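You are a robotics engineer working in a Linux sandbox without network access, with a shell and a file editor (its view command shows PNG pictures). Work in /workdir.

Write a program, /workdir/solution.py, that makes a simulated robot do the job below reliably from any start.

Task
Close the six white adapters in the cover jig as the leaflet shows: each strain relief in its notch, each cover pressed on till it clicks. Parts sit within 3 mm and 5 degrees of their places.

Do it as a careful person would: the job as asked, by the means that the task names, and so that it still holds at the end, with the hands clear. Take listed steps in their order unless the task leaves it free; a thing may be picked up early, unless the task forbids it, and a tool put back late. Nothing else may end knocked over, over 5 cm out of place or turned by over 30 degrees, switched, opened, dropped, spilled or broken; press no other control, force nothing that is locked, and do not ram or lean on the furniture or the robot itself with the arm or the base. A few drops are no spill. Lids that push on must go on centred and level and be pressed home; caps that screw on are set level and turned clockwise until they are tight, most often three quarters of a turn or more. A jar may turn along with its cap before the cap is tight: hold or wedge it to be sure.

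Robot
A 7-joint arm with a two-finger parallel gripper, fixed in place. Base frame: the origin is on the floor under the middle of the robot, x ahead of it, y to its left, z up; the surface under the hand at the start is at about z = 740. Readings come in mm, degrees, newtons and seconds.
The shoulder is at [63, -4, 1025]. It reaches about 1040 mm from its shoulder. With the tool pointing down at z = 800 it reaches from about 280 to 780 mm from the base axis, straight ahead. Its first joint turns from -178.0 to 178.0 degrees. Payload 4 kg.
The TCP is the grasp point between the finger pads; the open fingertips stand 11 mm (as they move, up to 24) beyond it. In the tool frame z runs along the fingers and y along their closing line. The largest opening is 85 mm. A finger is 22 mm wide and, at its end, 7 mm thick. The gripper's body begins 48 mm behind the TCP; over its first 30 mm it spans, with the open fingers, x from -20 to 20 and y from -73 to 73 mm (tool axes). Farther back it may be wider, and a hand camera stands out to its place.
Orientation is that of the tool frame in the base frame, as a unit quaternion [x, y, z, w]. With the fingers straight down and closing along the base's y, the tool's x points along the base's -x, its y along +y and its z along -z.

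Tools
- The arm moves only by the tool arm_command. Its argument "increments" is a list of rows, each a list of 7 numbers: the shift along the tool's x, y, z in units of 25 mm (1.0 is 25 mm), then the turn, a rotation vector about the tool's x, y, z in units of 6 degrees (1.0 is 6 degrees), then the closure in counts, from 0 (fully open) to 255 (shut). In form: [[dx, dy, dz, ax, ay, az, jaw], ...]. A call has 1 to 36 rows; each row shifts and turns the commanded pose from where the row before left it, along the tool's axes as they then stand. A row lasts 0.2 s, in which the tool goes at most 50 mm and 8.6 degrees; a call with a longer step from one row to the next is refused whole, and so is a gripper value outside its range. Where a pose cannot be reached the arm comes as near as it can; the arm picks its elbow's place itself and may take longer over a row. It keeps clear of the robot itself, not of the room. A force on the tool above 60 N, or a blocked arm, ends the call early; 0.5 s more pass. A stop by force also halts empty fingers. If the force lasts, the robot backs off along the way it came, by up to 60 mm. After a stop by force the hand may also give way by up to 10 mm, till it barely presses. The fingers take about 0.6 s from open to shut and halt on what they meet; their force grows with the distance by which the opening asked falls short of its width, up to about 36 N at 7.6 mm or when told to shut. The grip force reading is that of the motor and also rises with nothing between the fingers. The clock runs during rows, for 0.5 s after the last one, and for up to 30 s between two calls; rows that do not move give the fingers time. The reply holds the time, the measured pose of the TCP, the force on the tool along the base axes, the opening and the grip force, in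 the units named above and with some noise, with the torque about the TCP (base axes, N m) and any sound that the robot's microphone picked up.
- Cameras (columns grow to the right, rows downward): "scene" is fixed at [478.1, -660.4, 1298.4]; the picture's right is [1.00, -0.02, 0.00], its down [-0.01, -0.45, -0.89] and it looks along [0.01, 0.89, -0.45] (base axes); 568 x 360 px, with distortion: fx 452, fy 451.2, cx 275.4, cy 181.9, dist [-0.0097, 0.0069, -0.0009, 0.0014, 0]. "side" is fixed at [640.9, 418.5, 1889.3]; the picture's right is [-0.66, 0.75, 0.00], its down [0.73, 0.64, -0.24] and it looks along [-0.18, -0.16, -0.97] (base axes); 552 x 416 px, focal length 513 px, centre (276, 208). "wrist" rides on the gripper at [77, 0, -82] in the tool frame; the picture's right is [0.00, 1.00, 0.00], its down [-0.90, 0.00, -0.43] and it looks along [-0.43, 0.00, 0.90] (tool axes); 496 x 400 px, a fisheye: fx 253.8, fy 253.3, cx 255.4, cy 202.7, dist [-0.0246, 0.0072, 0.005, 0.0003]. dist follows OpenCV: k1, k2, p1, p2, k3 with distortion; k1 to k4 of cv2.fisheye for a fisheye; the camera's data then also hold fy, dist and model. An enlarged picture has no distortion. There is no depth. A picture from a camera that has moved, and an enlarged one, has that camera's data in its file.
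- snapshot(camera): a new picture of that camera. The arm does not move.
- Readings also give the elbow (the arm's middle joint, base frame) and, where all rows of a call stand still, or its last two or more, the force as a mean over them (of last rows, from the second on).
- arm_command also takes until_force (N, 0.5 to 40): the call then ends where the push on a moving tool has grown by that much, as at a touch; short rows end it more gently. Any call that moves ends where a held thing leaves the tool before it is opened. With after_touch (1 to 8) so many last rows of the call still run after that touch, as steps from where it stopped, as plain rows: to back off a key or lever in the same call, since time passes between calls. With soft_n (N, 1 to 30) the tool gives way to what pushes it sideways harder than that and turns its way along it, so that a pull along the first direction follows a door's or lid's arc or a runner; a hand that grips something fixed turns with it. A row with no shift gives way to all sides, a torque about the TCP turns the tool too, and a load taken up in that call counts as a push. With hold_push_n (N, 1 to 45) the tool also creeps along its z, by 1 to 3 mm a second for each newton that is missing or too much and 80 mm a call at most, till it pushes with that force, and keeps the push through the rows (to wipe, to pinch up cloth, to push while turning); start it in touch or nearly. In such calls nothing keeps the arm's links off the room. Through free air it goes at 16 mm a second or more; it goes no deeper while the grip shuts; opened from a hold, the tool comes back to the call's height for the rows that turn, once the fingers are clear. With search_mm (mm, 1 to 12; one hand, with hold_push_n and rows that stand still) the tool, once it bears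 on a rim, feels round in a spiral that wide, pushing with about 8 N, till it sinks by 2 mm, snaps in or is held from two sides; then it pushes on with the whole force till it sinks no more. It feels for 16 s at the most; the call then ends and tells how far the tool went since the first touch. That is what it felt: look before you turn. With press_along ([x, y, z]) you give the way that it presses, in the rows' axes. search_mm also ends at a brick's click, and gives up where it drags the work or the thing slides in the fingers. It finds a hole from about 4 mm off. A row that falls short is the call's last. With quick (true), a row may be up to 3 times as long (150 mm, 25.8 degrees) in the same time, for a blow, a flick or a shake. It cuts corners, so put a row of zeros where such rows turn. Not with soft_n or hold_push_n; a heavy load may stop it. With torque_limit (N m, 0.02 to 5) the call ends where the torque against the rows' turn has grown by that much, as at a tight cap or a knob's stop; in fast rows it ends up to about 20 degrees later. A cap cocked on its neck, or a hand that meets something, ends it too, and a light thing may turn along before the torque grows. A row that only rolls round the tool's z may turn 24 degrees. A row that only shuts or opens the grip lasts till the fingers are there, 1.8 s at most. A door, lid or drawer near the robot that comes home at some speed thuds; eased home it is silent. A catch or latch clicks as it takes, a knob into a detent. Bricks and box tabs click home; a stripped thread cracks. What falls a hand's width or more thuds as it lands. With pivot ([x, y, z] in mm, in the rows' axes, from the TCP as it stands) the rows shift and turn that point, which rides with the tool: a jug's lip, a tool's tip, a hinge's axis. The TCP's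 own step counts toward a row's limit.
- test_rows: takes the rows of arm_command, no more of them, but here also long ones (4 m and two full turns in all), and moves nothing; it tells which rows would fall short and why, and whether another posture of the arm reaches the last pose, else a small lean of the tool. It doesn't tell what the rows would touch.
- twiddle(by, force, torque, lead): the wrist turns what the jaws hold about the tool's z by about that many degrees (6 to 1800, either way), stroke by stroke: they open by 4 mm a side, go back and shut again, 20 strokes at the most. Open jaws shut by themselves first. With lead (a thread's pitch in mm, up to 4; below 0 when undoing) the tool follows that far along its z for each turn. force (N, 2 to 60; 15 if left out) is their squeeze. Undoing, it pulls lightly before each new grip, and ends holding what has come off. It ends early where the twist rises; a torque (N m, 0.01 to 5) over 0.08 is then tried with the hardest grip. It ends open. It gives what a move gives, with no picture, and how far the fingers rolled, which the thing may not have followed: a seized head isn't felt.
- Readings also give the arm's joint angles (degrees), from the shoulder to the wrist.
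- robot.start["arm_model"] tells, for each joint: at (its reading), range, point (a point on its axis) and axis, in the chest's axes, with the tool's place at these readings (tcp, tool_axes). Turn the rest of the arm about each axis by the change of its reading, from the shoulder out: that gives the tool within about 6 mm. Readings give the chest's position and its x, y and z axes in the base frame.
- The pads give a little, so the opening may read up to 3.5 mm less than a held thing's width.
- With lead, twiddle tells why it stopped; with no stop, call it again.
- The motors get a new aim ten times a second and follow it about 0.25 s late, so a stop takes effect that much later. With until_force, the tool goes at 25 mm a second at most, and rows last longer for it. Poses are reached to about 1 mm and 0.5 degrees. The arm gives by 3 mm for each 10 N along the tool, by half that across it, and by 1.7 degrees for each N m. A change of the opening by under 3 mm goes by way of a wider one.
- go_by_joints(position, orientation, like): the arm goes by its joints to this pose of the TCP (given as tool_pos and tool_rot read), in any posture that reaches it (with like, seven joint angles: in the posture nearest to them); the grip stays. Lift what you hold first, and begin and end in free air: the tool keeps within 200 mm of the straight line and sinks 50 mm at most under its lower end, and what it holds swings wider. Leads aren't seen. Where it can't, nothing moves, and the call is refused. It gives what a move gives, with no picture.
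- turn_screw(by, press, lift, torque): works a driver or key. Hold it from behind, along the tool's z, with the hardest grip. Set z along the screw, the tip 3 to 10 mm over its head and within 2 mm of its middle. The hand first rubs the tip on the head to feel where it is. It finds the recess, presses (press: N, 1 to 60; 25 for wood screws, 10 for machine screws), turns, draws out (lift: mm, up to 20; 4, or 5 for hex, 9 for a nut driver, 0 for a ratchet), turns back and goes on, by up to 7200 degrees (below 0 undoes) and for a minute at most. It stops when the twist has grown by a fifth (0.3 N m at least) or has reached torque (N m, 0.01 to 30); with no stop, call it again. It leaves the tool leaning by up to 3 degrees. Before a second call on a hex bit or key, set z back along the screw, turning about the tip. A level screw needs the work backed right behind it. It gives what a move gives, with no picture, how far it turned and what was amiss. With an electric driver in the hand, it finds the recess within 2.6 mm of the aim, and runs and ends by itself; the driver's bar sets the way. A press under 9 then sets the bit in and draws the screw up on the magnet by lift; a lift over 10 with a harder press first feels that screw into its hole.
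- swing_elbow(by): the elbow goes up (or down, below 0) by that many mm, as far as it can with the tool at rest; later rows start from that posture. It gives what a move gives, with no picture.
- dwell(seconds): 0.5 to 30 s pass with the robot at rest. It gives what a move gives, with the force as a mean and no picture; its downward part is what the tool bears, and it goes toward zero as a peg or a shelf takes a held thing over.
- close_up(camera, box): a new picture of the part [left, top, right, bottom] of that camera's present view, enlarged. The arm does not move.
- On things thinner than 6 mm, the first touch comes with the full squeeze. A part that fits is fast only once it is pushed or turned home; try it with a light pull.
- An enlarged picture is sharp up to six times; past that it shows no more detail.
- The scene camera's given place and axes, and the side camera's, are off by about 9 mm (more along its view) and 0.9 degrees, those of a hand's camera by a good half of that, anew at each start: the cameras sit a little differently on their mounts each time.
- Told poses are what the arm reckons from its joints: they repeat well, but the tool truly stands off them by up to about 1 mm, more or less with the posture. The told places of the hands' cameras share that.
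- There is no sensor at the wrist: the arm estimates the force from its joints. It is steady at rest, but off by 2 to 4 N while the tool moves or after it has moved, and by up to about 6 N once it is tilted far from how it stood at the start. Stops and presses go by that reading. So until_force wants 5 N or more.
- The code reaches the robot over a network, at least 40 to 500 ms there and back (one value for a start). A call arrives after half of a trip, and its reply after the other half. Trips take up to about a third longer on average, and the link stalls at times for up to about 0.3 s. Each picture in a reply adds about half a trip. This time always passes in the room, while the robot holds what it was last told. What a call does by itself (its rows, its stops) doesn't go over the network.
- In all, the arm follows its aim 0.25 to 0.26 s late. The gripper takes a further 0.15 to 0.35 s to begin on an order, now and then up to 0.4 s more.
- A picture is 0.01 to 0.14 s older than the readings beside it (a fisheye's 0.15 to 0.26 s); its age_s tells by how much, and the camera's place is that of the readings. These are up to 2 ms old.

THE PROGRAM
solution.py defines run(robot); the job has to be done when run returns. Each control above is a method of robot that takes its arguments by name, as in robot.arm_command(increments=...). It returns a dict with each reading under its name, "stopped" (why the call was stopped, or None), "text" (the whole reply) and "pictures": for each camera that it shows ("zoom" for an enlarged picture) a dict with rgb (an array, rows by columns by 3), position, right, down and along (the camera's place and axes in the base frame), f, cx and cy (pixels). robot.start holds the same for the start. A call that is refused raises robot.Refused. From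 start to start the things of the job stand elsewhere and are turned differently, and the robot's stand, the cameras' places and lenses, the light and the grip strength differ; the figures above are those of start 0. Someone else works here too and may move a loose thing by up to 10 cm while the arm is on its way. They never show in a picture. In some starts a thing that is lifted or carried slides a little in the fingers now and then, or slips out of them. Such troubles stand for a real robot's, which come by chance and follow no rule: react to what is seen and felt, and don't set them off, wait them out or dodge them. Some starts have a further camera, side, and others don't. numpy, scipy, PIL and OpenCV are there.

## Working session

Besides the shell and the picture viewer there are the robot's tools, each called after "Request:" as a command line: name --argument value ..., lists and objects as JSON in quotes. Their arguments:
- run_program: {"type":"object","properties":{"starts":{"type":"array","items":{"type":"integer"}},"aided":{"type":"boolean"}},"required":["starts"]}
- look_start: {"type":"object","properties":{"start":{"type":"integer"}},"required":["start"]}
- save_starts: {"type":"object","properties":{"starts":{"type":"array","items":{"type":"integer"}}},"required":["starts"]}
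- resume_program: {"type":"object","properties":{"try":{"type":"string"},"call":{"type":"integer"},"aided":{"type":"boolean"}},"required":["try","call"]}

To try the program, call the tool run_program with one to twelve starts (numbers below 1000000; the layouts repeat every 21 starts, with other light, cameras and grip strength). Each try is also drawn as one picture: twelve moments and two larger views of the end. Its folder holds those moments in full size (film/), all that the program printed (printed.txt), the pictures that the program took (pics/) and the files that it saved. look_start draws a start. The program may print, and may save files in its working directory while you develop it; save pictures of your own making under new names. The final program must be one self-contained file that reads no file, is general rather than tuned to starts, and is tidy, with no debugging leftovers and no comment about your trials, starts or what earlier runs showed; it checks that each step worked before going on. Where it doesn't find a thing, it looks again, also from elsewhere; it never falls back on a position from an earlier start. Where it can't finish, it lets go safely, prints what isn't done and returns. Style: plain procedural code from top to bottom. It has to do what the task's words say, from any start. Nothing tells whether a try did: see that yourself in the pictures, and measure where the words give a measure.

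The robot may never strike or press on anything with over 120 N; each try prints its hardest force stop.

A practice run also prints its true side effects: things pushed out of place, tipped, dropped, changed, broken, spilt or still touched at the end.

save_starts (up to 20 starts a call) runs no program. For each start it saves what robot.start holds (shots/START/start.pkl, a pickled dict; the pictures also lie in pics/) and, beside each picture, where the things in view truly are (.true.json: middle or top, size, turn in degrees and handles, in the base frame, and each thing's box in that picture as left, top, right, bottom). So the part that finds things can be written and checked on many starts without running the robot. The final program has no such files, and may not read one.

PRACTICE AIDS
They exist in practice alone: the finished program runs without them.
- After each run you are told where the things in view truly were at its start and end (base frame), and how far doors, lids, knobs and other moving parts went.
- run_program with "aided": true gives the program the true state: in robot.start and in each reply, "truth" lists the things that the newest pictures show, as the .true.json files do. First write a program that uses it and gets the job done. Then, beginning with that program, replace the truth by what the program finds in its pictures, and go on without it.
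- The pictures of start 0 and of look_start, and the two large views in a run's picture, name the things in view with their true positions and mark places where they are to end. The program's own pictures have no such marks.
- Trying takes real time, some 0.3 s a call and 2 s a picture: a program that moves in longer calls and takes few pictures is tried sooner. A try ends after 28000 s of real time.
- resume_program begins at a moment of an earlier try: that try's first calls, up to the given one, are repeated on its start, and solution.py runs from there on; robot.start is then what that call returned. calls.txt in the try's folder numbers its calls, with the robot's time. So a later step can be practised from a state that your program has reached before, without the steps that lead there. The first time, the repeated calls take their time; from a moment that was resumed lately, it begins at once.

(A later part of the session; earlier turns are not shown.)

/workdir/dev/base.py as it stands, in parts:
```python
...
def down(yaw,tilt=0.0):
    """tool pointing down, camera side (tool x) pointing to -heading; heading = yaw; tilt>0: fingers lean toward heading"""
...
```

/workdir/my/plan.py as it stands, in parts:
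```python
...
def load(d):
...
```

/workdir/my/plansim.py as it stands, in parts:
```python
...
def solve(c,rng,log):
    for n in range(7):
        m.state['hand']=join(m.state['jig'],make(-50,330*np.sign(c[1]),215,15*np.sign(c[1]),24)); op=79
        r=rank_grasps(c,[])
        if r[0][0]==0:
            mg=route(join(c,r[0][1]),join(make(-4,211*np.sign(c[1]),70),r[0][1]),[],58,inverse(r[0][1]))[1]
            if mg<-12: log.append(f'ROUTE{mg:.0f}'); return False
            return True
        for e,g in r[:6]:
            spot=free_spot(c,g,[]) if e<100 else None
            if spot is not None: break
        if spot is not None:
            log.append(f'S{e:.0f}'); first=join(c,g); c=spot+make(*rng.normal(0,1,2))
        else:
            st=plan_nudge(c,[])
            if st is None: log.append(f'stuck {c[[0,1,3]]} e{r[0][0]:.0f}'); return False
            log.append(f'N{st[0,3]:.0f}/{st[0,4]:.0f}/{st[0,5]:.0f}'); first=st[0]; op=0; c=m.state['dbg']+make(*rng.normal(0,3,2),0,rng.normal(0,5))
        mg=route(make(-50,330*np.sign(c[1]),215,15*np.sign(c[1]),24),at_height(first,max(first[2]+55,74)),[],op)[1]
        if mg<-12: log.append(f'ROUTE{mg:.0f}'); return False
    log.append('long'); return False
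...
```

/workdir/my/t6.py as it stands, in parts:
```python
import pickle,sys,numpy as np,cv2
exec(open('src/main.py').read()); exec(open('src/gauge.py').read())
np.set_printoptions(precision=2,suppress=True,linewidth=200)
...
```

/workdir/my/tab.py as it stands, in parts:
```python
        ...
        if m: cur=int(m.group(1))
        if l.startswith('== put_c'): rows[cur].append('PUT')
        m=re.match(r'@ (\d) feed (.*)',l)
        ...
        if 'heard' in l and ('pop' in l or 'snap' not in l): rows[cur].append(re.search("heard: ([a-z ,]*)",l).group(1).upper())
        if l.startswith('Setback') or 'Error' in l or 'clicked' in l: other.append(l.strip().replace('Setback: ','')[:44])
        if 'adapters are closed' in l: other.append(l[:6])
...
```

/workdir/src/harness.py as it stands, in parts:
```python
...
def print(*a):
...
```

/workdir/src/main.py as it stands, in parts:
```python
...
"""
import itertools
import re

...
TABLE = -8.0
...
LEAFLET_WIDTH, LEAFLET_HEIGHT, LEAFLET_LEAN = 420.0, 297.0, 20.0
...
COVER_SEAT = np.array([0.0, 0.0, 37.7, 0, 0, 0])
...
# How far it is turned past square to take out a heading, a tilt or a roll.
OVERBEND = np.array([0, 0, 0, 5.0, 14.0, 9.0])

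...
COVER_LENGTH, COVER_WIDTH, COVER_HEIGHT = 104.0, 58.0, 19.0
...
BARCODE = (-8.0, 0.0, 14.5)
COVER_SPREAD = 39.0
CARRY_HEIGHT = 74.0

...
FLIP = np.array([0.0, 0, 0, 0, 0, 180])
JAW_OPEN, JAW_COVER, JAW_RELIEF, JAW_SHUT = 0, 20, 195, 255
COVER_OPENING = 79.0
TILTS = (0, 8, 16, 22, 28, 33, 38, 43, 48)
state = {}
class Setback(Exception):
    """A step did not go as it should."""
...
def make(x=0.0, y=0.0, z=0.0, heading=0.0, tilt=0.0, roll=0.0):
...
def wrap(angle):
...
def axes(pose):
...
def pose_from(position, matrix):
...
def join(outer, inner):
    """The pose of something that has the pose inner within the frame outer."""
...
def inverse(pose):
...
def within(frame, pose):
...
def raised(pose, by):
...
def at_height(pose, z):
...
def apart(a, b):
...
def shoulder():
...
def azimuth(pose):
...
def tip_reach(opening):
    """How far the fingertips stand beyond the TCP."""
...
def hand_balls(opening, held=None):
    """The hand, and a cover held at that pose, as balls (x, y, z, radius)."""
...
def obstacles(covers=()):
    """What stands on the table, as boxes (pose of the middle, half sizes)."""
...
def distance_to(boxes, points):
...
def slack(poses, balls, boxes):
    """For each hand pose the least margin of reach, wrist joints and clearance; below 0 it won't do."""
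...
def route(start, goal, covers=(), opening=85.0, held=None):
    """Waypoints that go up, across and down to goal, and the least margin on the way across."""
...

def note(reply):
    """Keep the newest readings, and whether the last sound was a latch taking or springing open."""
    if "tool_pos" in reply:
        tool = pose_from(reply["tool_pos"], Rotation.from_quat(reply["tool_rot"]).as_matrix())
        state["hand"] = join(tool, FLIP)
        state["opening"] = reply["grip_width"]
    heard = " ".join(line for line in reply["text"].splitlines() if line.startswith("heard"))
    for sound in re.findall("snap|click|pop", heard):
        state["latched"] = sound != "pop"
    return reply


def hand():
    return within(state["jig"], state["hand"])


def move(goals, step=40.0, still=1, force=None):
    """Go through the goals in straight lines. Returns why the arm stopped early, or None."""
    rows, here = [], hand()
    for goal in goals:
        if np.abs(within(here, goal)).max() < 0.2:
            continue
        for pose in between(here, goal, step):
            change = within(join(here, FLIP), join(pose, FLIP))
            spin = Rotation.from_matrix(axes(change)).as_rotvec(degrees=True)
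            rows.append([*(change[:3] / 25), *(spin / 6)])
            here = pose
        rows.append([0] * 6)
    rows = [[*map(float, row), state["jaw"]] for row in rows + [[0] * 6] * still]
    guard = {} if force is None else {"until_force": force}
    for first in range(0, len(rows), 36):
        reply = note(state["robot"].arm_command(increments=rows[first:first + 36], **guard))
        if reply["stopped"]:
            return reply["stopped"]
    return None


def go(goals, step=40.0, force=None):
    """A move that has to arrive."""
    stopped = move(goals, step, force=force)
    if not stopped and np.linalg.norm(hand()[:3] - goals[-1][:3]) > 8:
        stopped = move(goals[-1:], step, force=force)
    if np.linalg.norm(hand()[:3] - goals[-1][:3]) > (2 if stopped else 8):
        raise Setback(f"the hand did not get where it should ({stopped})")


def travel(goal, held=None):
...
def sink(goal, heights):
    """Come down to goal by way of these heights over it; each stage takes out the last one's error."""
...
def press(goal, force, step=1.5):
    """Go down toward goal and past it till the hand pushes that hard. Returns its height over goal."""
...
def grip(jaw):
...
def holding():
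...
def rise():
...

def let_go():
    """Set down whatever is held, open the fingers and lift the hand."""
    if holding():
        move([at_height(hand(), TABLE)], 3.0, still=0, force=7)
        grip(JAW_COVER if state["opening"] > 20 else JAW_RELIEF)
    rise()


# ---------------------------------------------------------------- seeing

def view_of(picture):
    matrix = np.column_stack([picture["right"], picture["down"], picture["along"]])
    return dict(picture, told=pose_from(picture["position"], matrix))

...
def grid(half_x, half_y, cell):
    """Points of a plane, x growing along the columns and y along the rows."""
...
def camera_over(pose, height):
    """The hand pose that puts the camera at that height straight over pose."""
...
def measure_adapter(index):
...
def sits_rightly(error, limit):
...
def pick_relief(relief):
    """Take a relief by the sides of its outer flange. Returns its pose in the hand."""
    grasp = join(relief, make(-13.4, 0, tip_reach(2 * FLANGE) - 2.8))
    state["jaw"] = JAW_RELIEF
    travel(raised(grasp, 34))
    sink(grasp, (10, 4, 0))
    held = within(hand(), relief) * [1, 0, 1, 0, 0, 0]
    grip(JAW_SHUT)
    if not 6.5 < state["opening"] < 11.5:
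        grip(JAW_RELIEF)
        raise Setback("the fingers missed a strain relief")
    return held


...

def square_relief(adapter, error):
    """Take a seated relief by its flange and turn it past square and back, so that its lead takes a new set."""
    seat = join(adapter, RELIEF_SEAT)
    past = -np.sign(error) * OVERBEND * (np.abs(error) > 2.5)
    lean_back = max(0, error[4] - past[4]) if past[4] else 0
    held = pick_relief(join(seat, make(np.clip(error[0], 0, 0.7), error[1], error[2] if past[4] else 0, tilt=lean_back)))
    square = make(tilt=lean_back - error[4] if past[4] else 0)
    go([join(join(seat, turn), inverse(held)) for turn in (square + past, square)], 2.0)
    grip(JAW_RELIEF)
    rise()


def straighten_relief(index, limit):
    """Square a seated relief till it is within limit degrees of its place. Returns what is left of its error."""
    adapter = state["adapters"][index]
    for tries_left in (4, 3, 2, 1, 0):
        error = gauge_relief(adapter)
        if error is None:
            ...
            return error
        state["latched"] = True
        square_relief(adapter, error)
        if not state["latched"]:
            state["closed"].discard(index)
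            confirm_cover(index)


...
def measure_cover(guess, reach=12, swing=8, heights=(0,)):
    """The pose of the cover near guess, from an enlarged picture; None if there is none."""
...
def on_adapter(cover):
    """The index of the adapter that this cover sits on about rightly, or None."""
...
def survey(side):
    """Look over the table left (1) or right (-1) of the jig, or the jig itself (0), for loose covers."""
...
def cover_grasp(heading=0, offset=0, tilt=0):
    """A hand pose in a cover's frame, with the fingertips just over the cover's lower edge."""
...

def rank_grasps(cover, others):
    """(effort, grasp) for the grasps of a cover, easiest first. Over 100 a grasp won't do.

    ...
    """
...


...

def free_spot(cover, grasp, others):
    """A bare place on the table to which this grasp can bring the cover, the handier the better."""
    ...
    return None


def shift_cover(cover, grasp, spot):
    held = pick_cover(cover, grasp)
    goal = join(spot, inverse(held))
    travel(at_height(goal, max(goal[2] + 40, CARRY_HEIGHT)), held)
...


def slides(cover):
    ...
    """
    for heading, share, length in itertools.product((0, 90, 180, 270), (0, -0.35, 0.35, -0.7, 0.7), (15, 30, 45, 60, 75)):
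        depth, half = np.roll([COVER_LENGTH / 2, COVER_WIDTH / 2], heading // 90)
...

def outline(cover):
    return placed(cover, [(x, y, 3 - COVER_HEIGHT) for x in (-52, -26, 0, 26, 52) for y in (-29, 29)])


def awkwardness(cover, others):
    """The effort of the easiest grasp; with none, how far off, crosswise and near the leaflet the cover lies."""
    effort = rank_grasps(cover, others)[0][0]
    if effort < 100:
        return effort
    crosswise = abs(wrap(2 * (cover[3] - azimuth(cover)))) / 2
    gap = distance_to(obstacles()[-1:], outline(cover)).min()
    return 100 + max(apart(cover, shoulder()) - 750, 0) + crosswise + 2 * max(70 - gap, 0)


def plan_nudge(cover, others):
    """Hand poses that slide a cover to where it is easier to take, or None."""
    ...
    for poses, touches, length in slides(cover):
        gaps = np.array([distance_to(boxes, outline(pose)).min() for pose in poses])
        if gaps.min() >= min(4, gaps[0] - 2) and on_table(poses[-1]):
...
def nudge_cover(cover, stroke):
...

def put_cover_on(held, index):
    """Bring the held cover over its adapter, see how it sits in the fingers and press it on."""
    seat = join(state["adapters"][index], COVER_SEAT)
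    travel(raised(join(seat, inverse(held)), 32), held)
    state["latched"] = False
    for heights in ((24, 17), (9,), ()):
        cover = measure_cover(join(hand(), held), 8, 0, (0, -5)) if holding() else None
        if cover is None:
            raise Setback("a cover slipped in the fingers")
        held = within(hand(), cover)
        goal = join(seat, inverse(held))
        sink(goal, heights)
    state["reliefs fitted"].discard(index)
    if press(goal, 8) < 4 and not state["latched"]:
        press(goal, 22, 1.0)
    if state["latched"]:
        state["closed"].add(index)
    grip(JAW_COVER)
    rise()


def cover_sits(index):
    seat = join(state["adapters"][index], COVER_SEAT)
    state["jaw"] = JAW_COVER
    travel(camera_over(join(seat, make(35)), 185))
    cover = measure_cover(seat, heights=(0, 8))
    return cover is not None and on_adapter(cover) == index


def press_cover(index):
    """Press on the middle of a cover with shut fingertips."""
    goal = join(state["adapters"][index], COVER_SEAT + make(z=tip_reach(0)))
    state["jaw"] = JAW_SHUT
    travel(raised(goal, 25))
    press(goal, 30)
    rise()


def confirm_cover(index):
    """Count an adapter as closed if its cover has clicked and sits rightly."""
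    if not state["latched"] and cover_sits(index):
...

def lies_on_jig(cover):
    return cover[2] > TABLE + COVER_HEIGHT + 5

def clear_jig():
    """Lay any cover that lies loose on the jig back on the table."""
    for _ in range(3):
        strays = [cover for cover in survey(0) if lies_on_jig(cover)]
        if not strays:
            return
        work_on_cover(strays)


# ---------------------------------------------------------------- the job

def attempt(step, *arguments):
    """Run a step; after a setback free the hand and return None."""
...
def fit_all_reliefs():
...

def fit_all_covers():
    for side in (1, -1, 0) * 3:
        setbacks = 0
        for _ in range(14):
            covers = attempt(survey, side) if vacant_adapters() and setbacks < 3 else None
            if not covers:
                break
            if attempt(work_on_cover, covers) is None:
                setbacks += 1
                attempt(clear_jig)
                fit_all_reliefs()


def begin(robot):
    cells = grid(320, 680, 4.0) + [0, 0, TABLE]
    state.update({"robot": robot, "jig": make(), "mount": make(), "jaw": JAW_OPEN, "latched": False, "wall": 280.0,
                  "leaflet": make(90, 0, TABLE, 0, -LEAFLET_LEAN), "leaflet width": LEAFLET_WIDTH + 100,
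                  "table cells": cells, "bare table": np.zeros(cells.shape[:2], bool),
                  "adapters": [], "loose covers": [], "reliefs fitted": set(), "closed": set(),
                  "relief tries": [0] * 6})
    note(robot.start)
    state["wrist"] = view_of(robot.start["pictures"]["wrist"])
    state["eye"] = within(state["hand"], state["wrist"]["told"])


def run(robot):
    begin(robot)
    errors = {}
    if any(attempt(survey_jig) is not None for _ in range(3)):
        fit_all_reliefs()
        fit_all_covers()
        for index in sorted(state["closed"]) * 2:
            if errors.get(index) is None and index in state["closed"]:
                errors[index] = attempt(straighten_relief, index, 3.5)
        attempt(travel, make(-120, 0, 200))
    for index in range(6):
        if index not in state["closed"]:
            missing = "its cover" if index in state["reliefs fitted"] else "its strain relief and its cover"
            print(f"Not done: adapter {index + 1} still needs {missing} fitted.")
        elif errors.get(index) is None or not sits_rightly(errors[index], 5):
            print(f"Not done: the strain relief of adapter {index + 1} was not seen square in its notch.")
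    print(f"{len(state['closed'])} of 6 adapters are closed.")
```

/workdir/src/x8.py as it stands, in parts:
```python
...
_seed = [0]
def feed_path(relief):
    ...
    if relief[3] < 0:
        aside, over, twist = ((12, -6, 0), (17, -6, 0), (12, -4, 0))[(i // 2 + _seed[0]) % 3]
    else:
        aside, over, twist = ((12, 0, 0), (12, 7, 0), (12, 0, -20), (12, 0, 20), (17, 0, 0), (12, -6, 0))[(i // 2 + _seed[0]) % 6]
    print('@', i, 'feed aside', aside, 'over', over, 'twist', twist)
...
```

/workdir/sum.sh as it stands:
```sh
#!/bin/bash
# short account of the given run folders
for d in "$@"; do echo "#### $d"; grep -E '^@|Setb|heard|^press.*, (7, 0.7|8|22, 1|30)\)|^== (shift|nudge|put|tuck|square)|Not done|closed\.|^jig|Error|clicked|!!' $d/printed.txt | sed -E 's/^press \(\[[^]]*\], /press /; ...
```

```bash
cd /workdir; cat > my/ed.py <<'E'
class Ed:
    def __init__(s,p='src/main.py'): s.p=p; s.t=open(p).read()
    def rep(s,old,new):
        assert s.t.count(old)==1,(s.t.count(old),old); s.t=s.t.replace(old,new)
    def block(s,a,b,new):
        assert s.t.count(a)==1,(s.t.count(a),a)
        i=s.t.index(a); j=s.t.index(b,i); s.t=s.t[:i]+new+s.t[j:]
    def save(s): compile(s.t,s.p,'exec'); open(s.p,'w').write(s.t)
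E
cp src/main.py src/main_v4.py; python3 - <<'E'
import sys; sys.path.insert(0,'my')
from ed import Ed
e=Ed()
e.rep("COVER_SPREAD = 39.0\nCARRY_HEIGHT = 74.0","COVER_SPREAD = 62.0\nCARRY_HEIGHT = 80.0")
e.rep("import itertools\n","import functools\nimport itertools\n")
e.block("def note(reply):","def hand():",'''def note(reply):
    """Keep the newest readings, and whether the latch under the hand was heard to take or to spring open."""
    before = state["hand"]
    if "tool_pos" in reply:
        tool = pose_from(reply["tool_pos"], Rotation.from_quat(reply["tool_rot"]).as_matrix())
        state["hand"] = join(tool, FLIP)
        state["opening"] = reply["grip_width"]
    heard = " ".join(line for line in reply["text"].splitlines() if line.startswith("heard"))
    for sound in re.findall("snap|click|pop", heard):
        distances = [apart(adapter, hand()) for adapter in state["adapters"]]
        if min(distances, default=np.inf) < 80 and apart(before, state["hand"]) < 20:
            (state["closed"].discard if sound == "pop" else state["closed"].add)(int(np.argmin(distances)))
    return reply


''')
e.rep('''        if reply["stopped"]:
            return reply["stopped"]
''','''        if reply["stopped"]:
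            if state["jaw"] == JAW_SHUT and "left the tool" in reply["stopped"]:
                grip(JAW_RELIEF if state["opening"] < 20 else JAW_COVER)
            return reply["stopped"]
''')
e.rep('''    if np.linalg.norm(hand()[:3] - goals[-1][:3]) > (2 if stopped else 8):
''','''    if np.linalg.norm(hand()[:3] - goals[-1][:3]) > (2 if stopped else 8) or "left the tool" in (stopped or ""):
''')
e.block("def let_go():","# ---------------------------------------------------------------- seeing",'''def let_go():
    """Set down whatever is held, a cover where it was taken, then open the fingers and lift the hand."""
    if holding() and state["opening"] > 20:
        place, held = state["taken"]
        way, margin = route(hand(), raised(place, 25), state["loose covers"], COVER_WIDTH, held)
        move(way if margin > -12 else [], 30.0)
    if holding():
        move([at_height(hand(), TABLE)], 3.0, still=0, force=7)
        grip(JAW_COVER if state["opening"] > 20 else JAW_RELIEF)
    rise()


''')
e.rep('''    travel(raised(grasp, 34))
    sink(grasp, (10, 4, 0))
''','''    behind = join(grasp, make(-2.5))
    travel(raised(behind, 34))
    sink(behind, (10, 4))
    sink(grasp, (2, 0))
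''')
e.rep("OVERBEND = np.array([0, 0, 0, 5.0, 14.0, 9.0])","OVERBEND = np.array([0, 0, 0, 5.0, 14.0, 16.0])")
e.rep('''        state["latched"] = True
        square_relief(adapter, error)
        if not state["latched"]:
            state["closed"].discard(index)
            confirm_cover(index)
''','''        square_relief(adapter, error)
''')
e.block("def rank_grasps","def free_spot",'''@functools.cache
def grasp_kinds():
    """The efforts of all grasps, the grasps, and the turns that a skewed squeeze gives the cover."""
    kinds = np.array(list(itertools.product((0, 180), (0, -15, 15, -30), TILTS, (0, -21, 21))))
    pivots = [make(offset if heading == 0 else -offset) for heading, offset, _, _ in kinds]
    turns = [join(pivot + make(heading=kind[3]), -pivot) for pivot, kind in zip(pivots, kinds)]
    return np.abs(kinds) @ [0.02, 0.4, 1, 1], np.array([cover_grasp(*kind[:3]) for kind in kinds]), np.array(turns)


def outline(cover):
    points = np.array([(x, y, 3 - COVER_HEIGHT) for x in (-52, -26, 0, 26, 52) for y in (-29, 29)])
    return cover[..., None, :3] + points @ np.swapaxes(axes(cover), -1, -2)


def rank_grasps(cover, others):
    """(effort, grasp, turn) for the grasps of a cover that will do, easiest first.

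    Only the one with no effort, upright and with the camera at the label's end, serves to fit the cover.
    """
    efforts, grasps, turns = grasp_kinds()
    balls, boxes = hand_balls(COVER_OPENING), obstacles(others)
    squeezed = join(cover, turns)
    poses = join(squeezed, grasps)
    above = poses.copy()
    above[:, 2] = np.maximum(poses[:, 2] + 30, CARRY_HEIGHT)
    usable = np.flatnonzero((turns[:, 3] == 0) | (distance_to(boxes, outline(squeezed)).min(1) > 2))
    for stage in (poses, above):
        usable = usable[slack(stage[usable], balls, boxes) >= 0] if len(usable) else usable
    return [(efforts[index], grasps[index], turns[index]) for index in sorted(usable, key=efforts.item)]


def pick_cover(cover, grasp, turn):
    """Take a cover, after a last look from above it. Returns its pose in the hand."""
    state["jaw"] = JAW_COVER
    pose = join(join(cover, turn), grasp)
    travel(at_height(pose, max(pose[2] + 55, CARRY_HEIGHT)))
    seen = measure_cover(cover)
    if seen is None or apart(seen, cover) > 8 or abs(wrap(seen[3] - cover[3])) > 8:
        raise Setback("a cover is no longer where it was")
    squeezed = join(seen, turn)
    pose = join(squeezed, grasp)
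    go([raised(pose, 30)], 20.0)
    sink(pose, (12, 0))
    held = within(hand(), squeezed) * [1, 0, 1, 1, 1, 0]
    state["taken"] = pose, held
    grip(JAW_SHUT)
    if abs(state["opening"] - COVER_WIDTH) > 3.5:
        grip(JAW_COVER)
        raise Setback("the fingers did not close squarely on a cover")
    state["loose covers"] = [other for other in state["loose covers"] if other is not cover]
    return held


''')
e.rep("def shift_cover(cover, grasp, spot):\n    held = pick_cover(cover, grasp)\n","def shift_cover(cover, grasp, turn, spot):\n    held = pick_cover(cover, grasp, turn)\n")
e.block("def outline(cover):\n    return placed","def plan_nudge",'''def awkwardness(cover, others):
    """The effort of the easiest grasp; with none, how far off, crosswise and near the leaflet the cover lies."""
    for effort, _, _ in rank_grasps(cover, others):
        return effort
    crosswise = abs(wrap(2 * (cover[3] - azimuth(cover)))) / 2
    gap = distance_to(obstacles()[-1:], outline(cover)).min()
    return 100 + max(apart(cover, shoulder()) - 750, 0) + crosswise + 2 * max(70 - gap, 0)


''')
e.rep("gaps = np.array([distance_to(boxes, outline(pose)).min() for pose in poses])","gaps = distance_to(boxes, outline(poses)).min(1)")
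e.rep("(15, 30, 45, 60, 75)","(15, 30, 50, 70, 95)")
e.rep("(0, -0.35, 0.35, -0.7, 0.7)","(0, -0.4, 0.4, -0.78, 0.78)")
e.block("def put_cover_on","def lies_on_jig",'''def put_cover_on(held, index):
    """Bring the held cover over its adapter, see how it sits in the fingers and press it on."""
    seat = join(state["adapters"][index], COVER_SEAT)
    travel(raised(join(seat, inverse(held)), 37), held)
    for heights in ((24, 17), (9,), ()):
        cover = measure_cover(join(hand(), held), 18, 0, (0, -5, -10)) if holding() else None
        if cover is None:
            raise Setback("a cover slipped in the fingers")
        held = within(hand(), cover)
        goal = join(seat, inverse(held))
        sink(goal, heights)
    state["reliefs fitted"].discard(index)
    if press(goal, 8) < 4 and index not in state["closed"]:
        press(goal, 22, 1.0)
    grip(JAW_COVER)
    rise()


def cover_height(index):
    """How far the cover on this adapter stands over its seat; None if none sits there rightly."""
    seat = join(state["adapters"][index], COVER_SEAT)
    state["jaw"] = JAW_COVER
    travel(camera_over(join(seat, make(35)), 185))
    cover = measure_cover(seat, heights=(0, 8))
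    return None if cover is None or on_adapter(cover) != index else cover[2] - seat[2]


def press_cover(index):
    """Press on the middle of a cover with shut fingertips."""
    goal = join(state["adapters"][index], COVER_SEAT + make(z=tip_reach(0)))
    state["jaw"] = JAW_SHUT
    travel(raised(goal, 25))
    press(goal, 25)
    rise()


def confirm_cover(index):
    """Press once more on a cover that hasn't clicked or stands proud. It has to be latched then."""
    height = cover_height(index)
    if height is not None and (height > 0.2 or index not in state["closed"]):
        press_cover(index)
        height = cover_height(index)
    if height is not None and height < -0.1:
        state["closed"].add(index)
    if index not in state["closed"]:
        raise Setback(f"the cover of adapter {index + 1} does not latch")
    if height is None:
        print(f"The cover of adapter {index + 1} has clicked, but was not seen in its place.")


def vacant_adapters():
    return state["reliefs fitted"] - state["closed"]


def work_on_cover(covers):
    """Do the next thing to the handiest of these covers: fit it, carry it nearer or slide it."""
    choices = [(cover, [other for other in state["loose covers"] if other is not cover]) for cover in covers]
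    for cover, others in sorted(choices, key=lambda choice: awkwardness(*choice) + apart(choice[0], shoulder()) / 20):
        for effort, grasp, turn in rank_grasps(cover, others)[:8]:
            if effort == 0 and not lies_on_jig(cover):
                index = min(vacant_adapters(), key=lambda index: apart(state["adapters"][index], cover))
                measure_adapter(index)
                put_cover_on(pick_cover(cover, grasp, turn), index)
                return confirm_cover(index)
            spot = free_spot(join(cover, turn), grasp, others)
            if spot is not None:
                return shift_cover(cover, grasp, turn, spot)
        stroke = None if lies_on_jig(cover) else plan_nudge(cover, others)
        if stroke is not None:
            return nudge_cover(cover, stroke)
    raise Setback("no cover can be taken as it lies")


''')
e.block("def clear_jig","# ---------------------------------------------------------------- the job",'''def clear_jig():
    """Lay any cover that lies loose on the jig back on the table, unless it latches where it is."""
    for _ in range(3):
        strays = [cover for cover in survey(0) if lies_on_jig(cover)
                  and (on_adapter(cover) is None or attempt(confirm_cover, on_adapter(cover)) is None)]
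        if not strays:
            return
        work_on_cover(strays)


''')
e.block("def fit_all_covers","    note(robot.start)",'''def fit_all_covers():
    for side in (1, -1, 0):
        setbacks = 0
        for _ in range(18):
            covers = attempt(survey, side) if vacant_adapters() and setbacks < 3 else None
            if not covers:
                break
            if attempt(work_on_cover, covers) is None:
                setbacks += 1
                attempt(clear_jig)
                fit_all_reliefs()


def inspect_adapter(index):
    """See that a closed adapter's relief is square and its cover is down."""
    error = straighten_relief(index, 3.8)
    confirm_cover(index)
    if sits_rightly(error, 5):
        state["finished"].add(index)


def begin(robot):
    cells = grid(320, 680, 4.0) + [0, 0, TABLE]
    state.update({"robot": robot, "jig": make(), "hand": make(), "mount": make(), "jaw": JAW_OPEN, "wall": 280.0,
                  "leaflet": make(90, 0, TABLE, 0, -LEAFLET_LEAN), "leaflet width": LEAFLET_WIDTH + 100,
                  "table cells": cells, "bare table": np.zeros(cells.shape[:2], bool), "adapters": [],
                  "loose covers": [], "relief tries": [0] * 6, "reliefs fitted": set(), "closed": set(), "finished": set()})
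''')
e.block("def run(robot):","    print(f\"{len(state['closed'])}",'''def run(robot):
    begin(robot)
    if any(attempt(survey_jig) is not None for _ in range(3)):
        for _ in range(3):
            fit_all_reliefs()
            fit_all_covers()
            for index in sorted(state["closed"] - state["finished"]):
                attempt(inspect_adapter, index)
            if len(state["closed"]) < 6:
                attempt(clear_jig)
        attempt(travel, make(-120, 0, 200))
    for index in range(6):
        if index not in state["closed"]:
            missing = "its cover" if index in state["reliefs fitted"] else "its strain relief and its cover"
            print(f"Not done: adapter {index + 1} still needs {missing} fitted.")
        elif index not in state["finished"]:
            print(f"Not done: the strain relief of adapter {index + 1} was not seen square in its notch.")
''')
e.save()
s=open('my/plansim.py').read()
s=s.replace("if r[0][0]==0:","if r and r[0][0]==0:").replace("        for e,g in r[:6]:\n            spot=free_spot(c,g,[]) if e<100 else None\n","        spot=None\n        for e,g,tu in r[:8]:\n            spot=free_spot(join(c,tu),g,[])\n").replace("first=join(c,g)","first=join(join(c,tu),g)").replace(" e{r[0][0]:.0f}","").replace("log.append(f'S{e:.0f}')","log.append(('K' if tu[3] else 'S')+f'{e:.0f}')")
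open('my/plansim.py','w').write(s)
E
export OMP_NUM_THREADS=1; python3 - <<'E'
import sys; sys.path.insert(0,'my')
from plansim import *
for d,c in (('runs/029_start11',make(197.8,277.5,11,8.3)),('runs/028_start19',make(170,293,11,-92)),('runs/028_start19',make(106,277,11,-62))):
  for k in range(3):
    load(d); log=[]; t=time.time(); print(d,solve(c+make(k,-k),np.random.default_rng(k),log),log,round(time.time()-t))
E
time python3 my/plansim.py 100 55;  time python3 my/plansim.py 150
```

```text
runs/029_start11 True ['K35'] 0
runs/029_start11 True ['K37'] 0
runs/029_start11 True ['K43'] 0
runs/028_start19 True ['N15/43/-14', 'K69'] 2
runs/028_start19 True ['N15/43/-14', 'K69'] 2
runs/028_start19 True ['N330/43/14', 'K64'] 2
runs/028_start19 True ['K76'] 0
runs/028_start19 True ['K76'] 0
runs/028_start19 True ['K81'] 0
False start16 [ 213.3 -346.5   95.3] 895 -58.0 ['stuck [ 213.3 -346.5   95.3]'] 2
False start19 [ 212.2  285.7 -109.8] 892 2.0 ['stuck [ 212.2  285.7 -109.8]'] 2
False start4 [212.  343.6  87. ] 825 22.0 ['stuck [212.  343.6  87. ]'] 3
False start7 [ 136.9  255.1 -175.8] 683 -6.0 ['stuck [ 136.9  255.1 -175.8]'] 2
96 100 Counter({'S': 46, 'K': 25, 'NS': 9, '': 7, 'NK': 6, 'N': 2, 'NNK': 1}) 4
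150 150 Counter({'S': 88, 'K': 33, '': 15, 'NS': 10, 'NK': 3, 'N': 1}) 3
real	0m36.305s
user	1m10.565s
sys	0m1.116s

real	0m40.215s
user	1m16.311s
sys	0m1.852s
```

```bash
cd /workdir; python3 - <<'E'
s=open('src/x8.py').read()
s=s.replace("((12, -6, 0), (17, -6, 0), (12, -4, 0))","((8, -6, 0), (8, -6, 12), (10, -7, 0))")
s=s.replace("((12, 0, 0), (12, 7, 0), (12, 0, -20), (12, 0, 20), (17, 0, 0), (12, -6, 0))[(i // 2 + _seed[0]) % 6]","((12, -6, 0), (12, 0, 20), (12, -6, 15))[(i // 2 + _seed[0]) % 3]")
open('src/x8.py','w').write(s)
s=open('my/tab.py').read()
s=s.replace("    if l.startswith('== put_c')","    if l.startswith('== nudge'): other.append('NUDGE')\n        if re.match(r'== shift_cover \\(\\[.*?\\], \\[.*?\\], \\[\\S+ \\S+ \\S+ -?21',l): other.append('SKEW')\n        if l.startswith('== put_c')")
s=s.replace("|22, 1|30)","|22, 1|25)").replace("if l.startswith('Setback')","if l.startswith('Not done') or l.startswith('Setback')")
open('my/tab.py','w').write(s)
E
sed -i 's/|22, 1|30)/|22, 1|25)/' sum.sh; cat src/main.py src/harness.py src/x8.py > solution.py; python3 -c "import solution"; rm -f moves.txt
```

```text
(no output)
```

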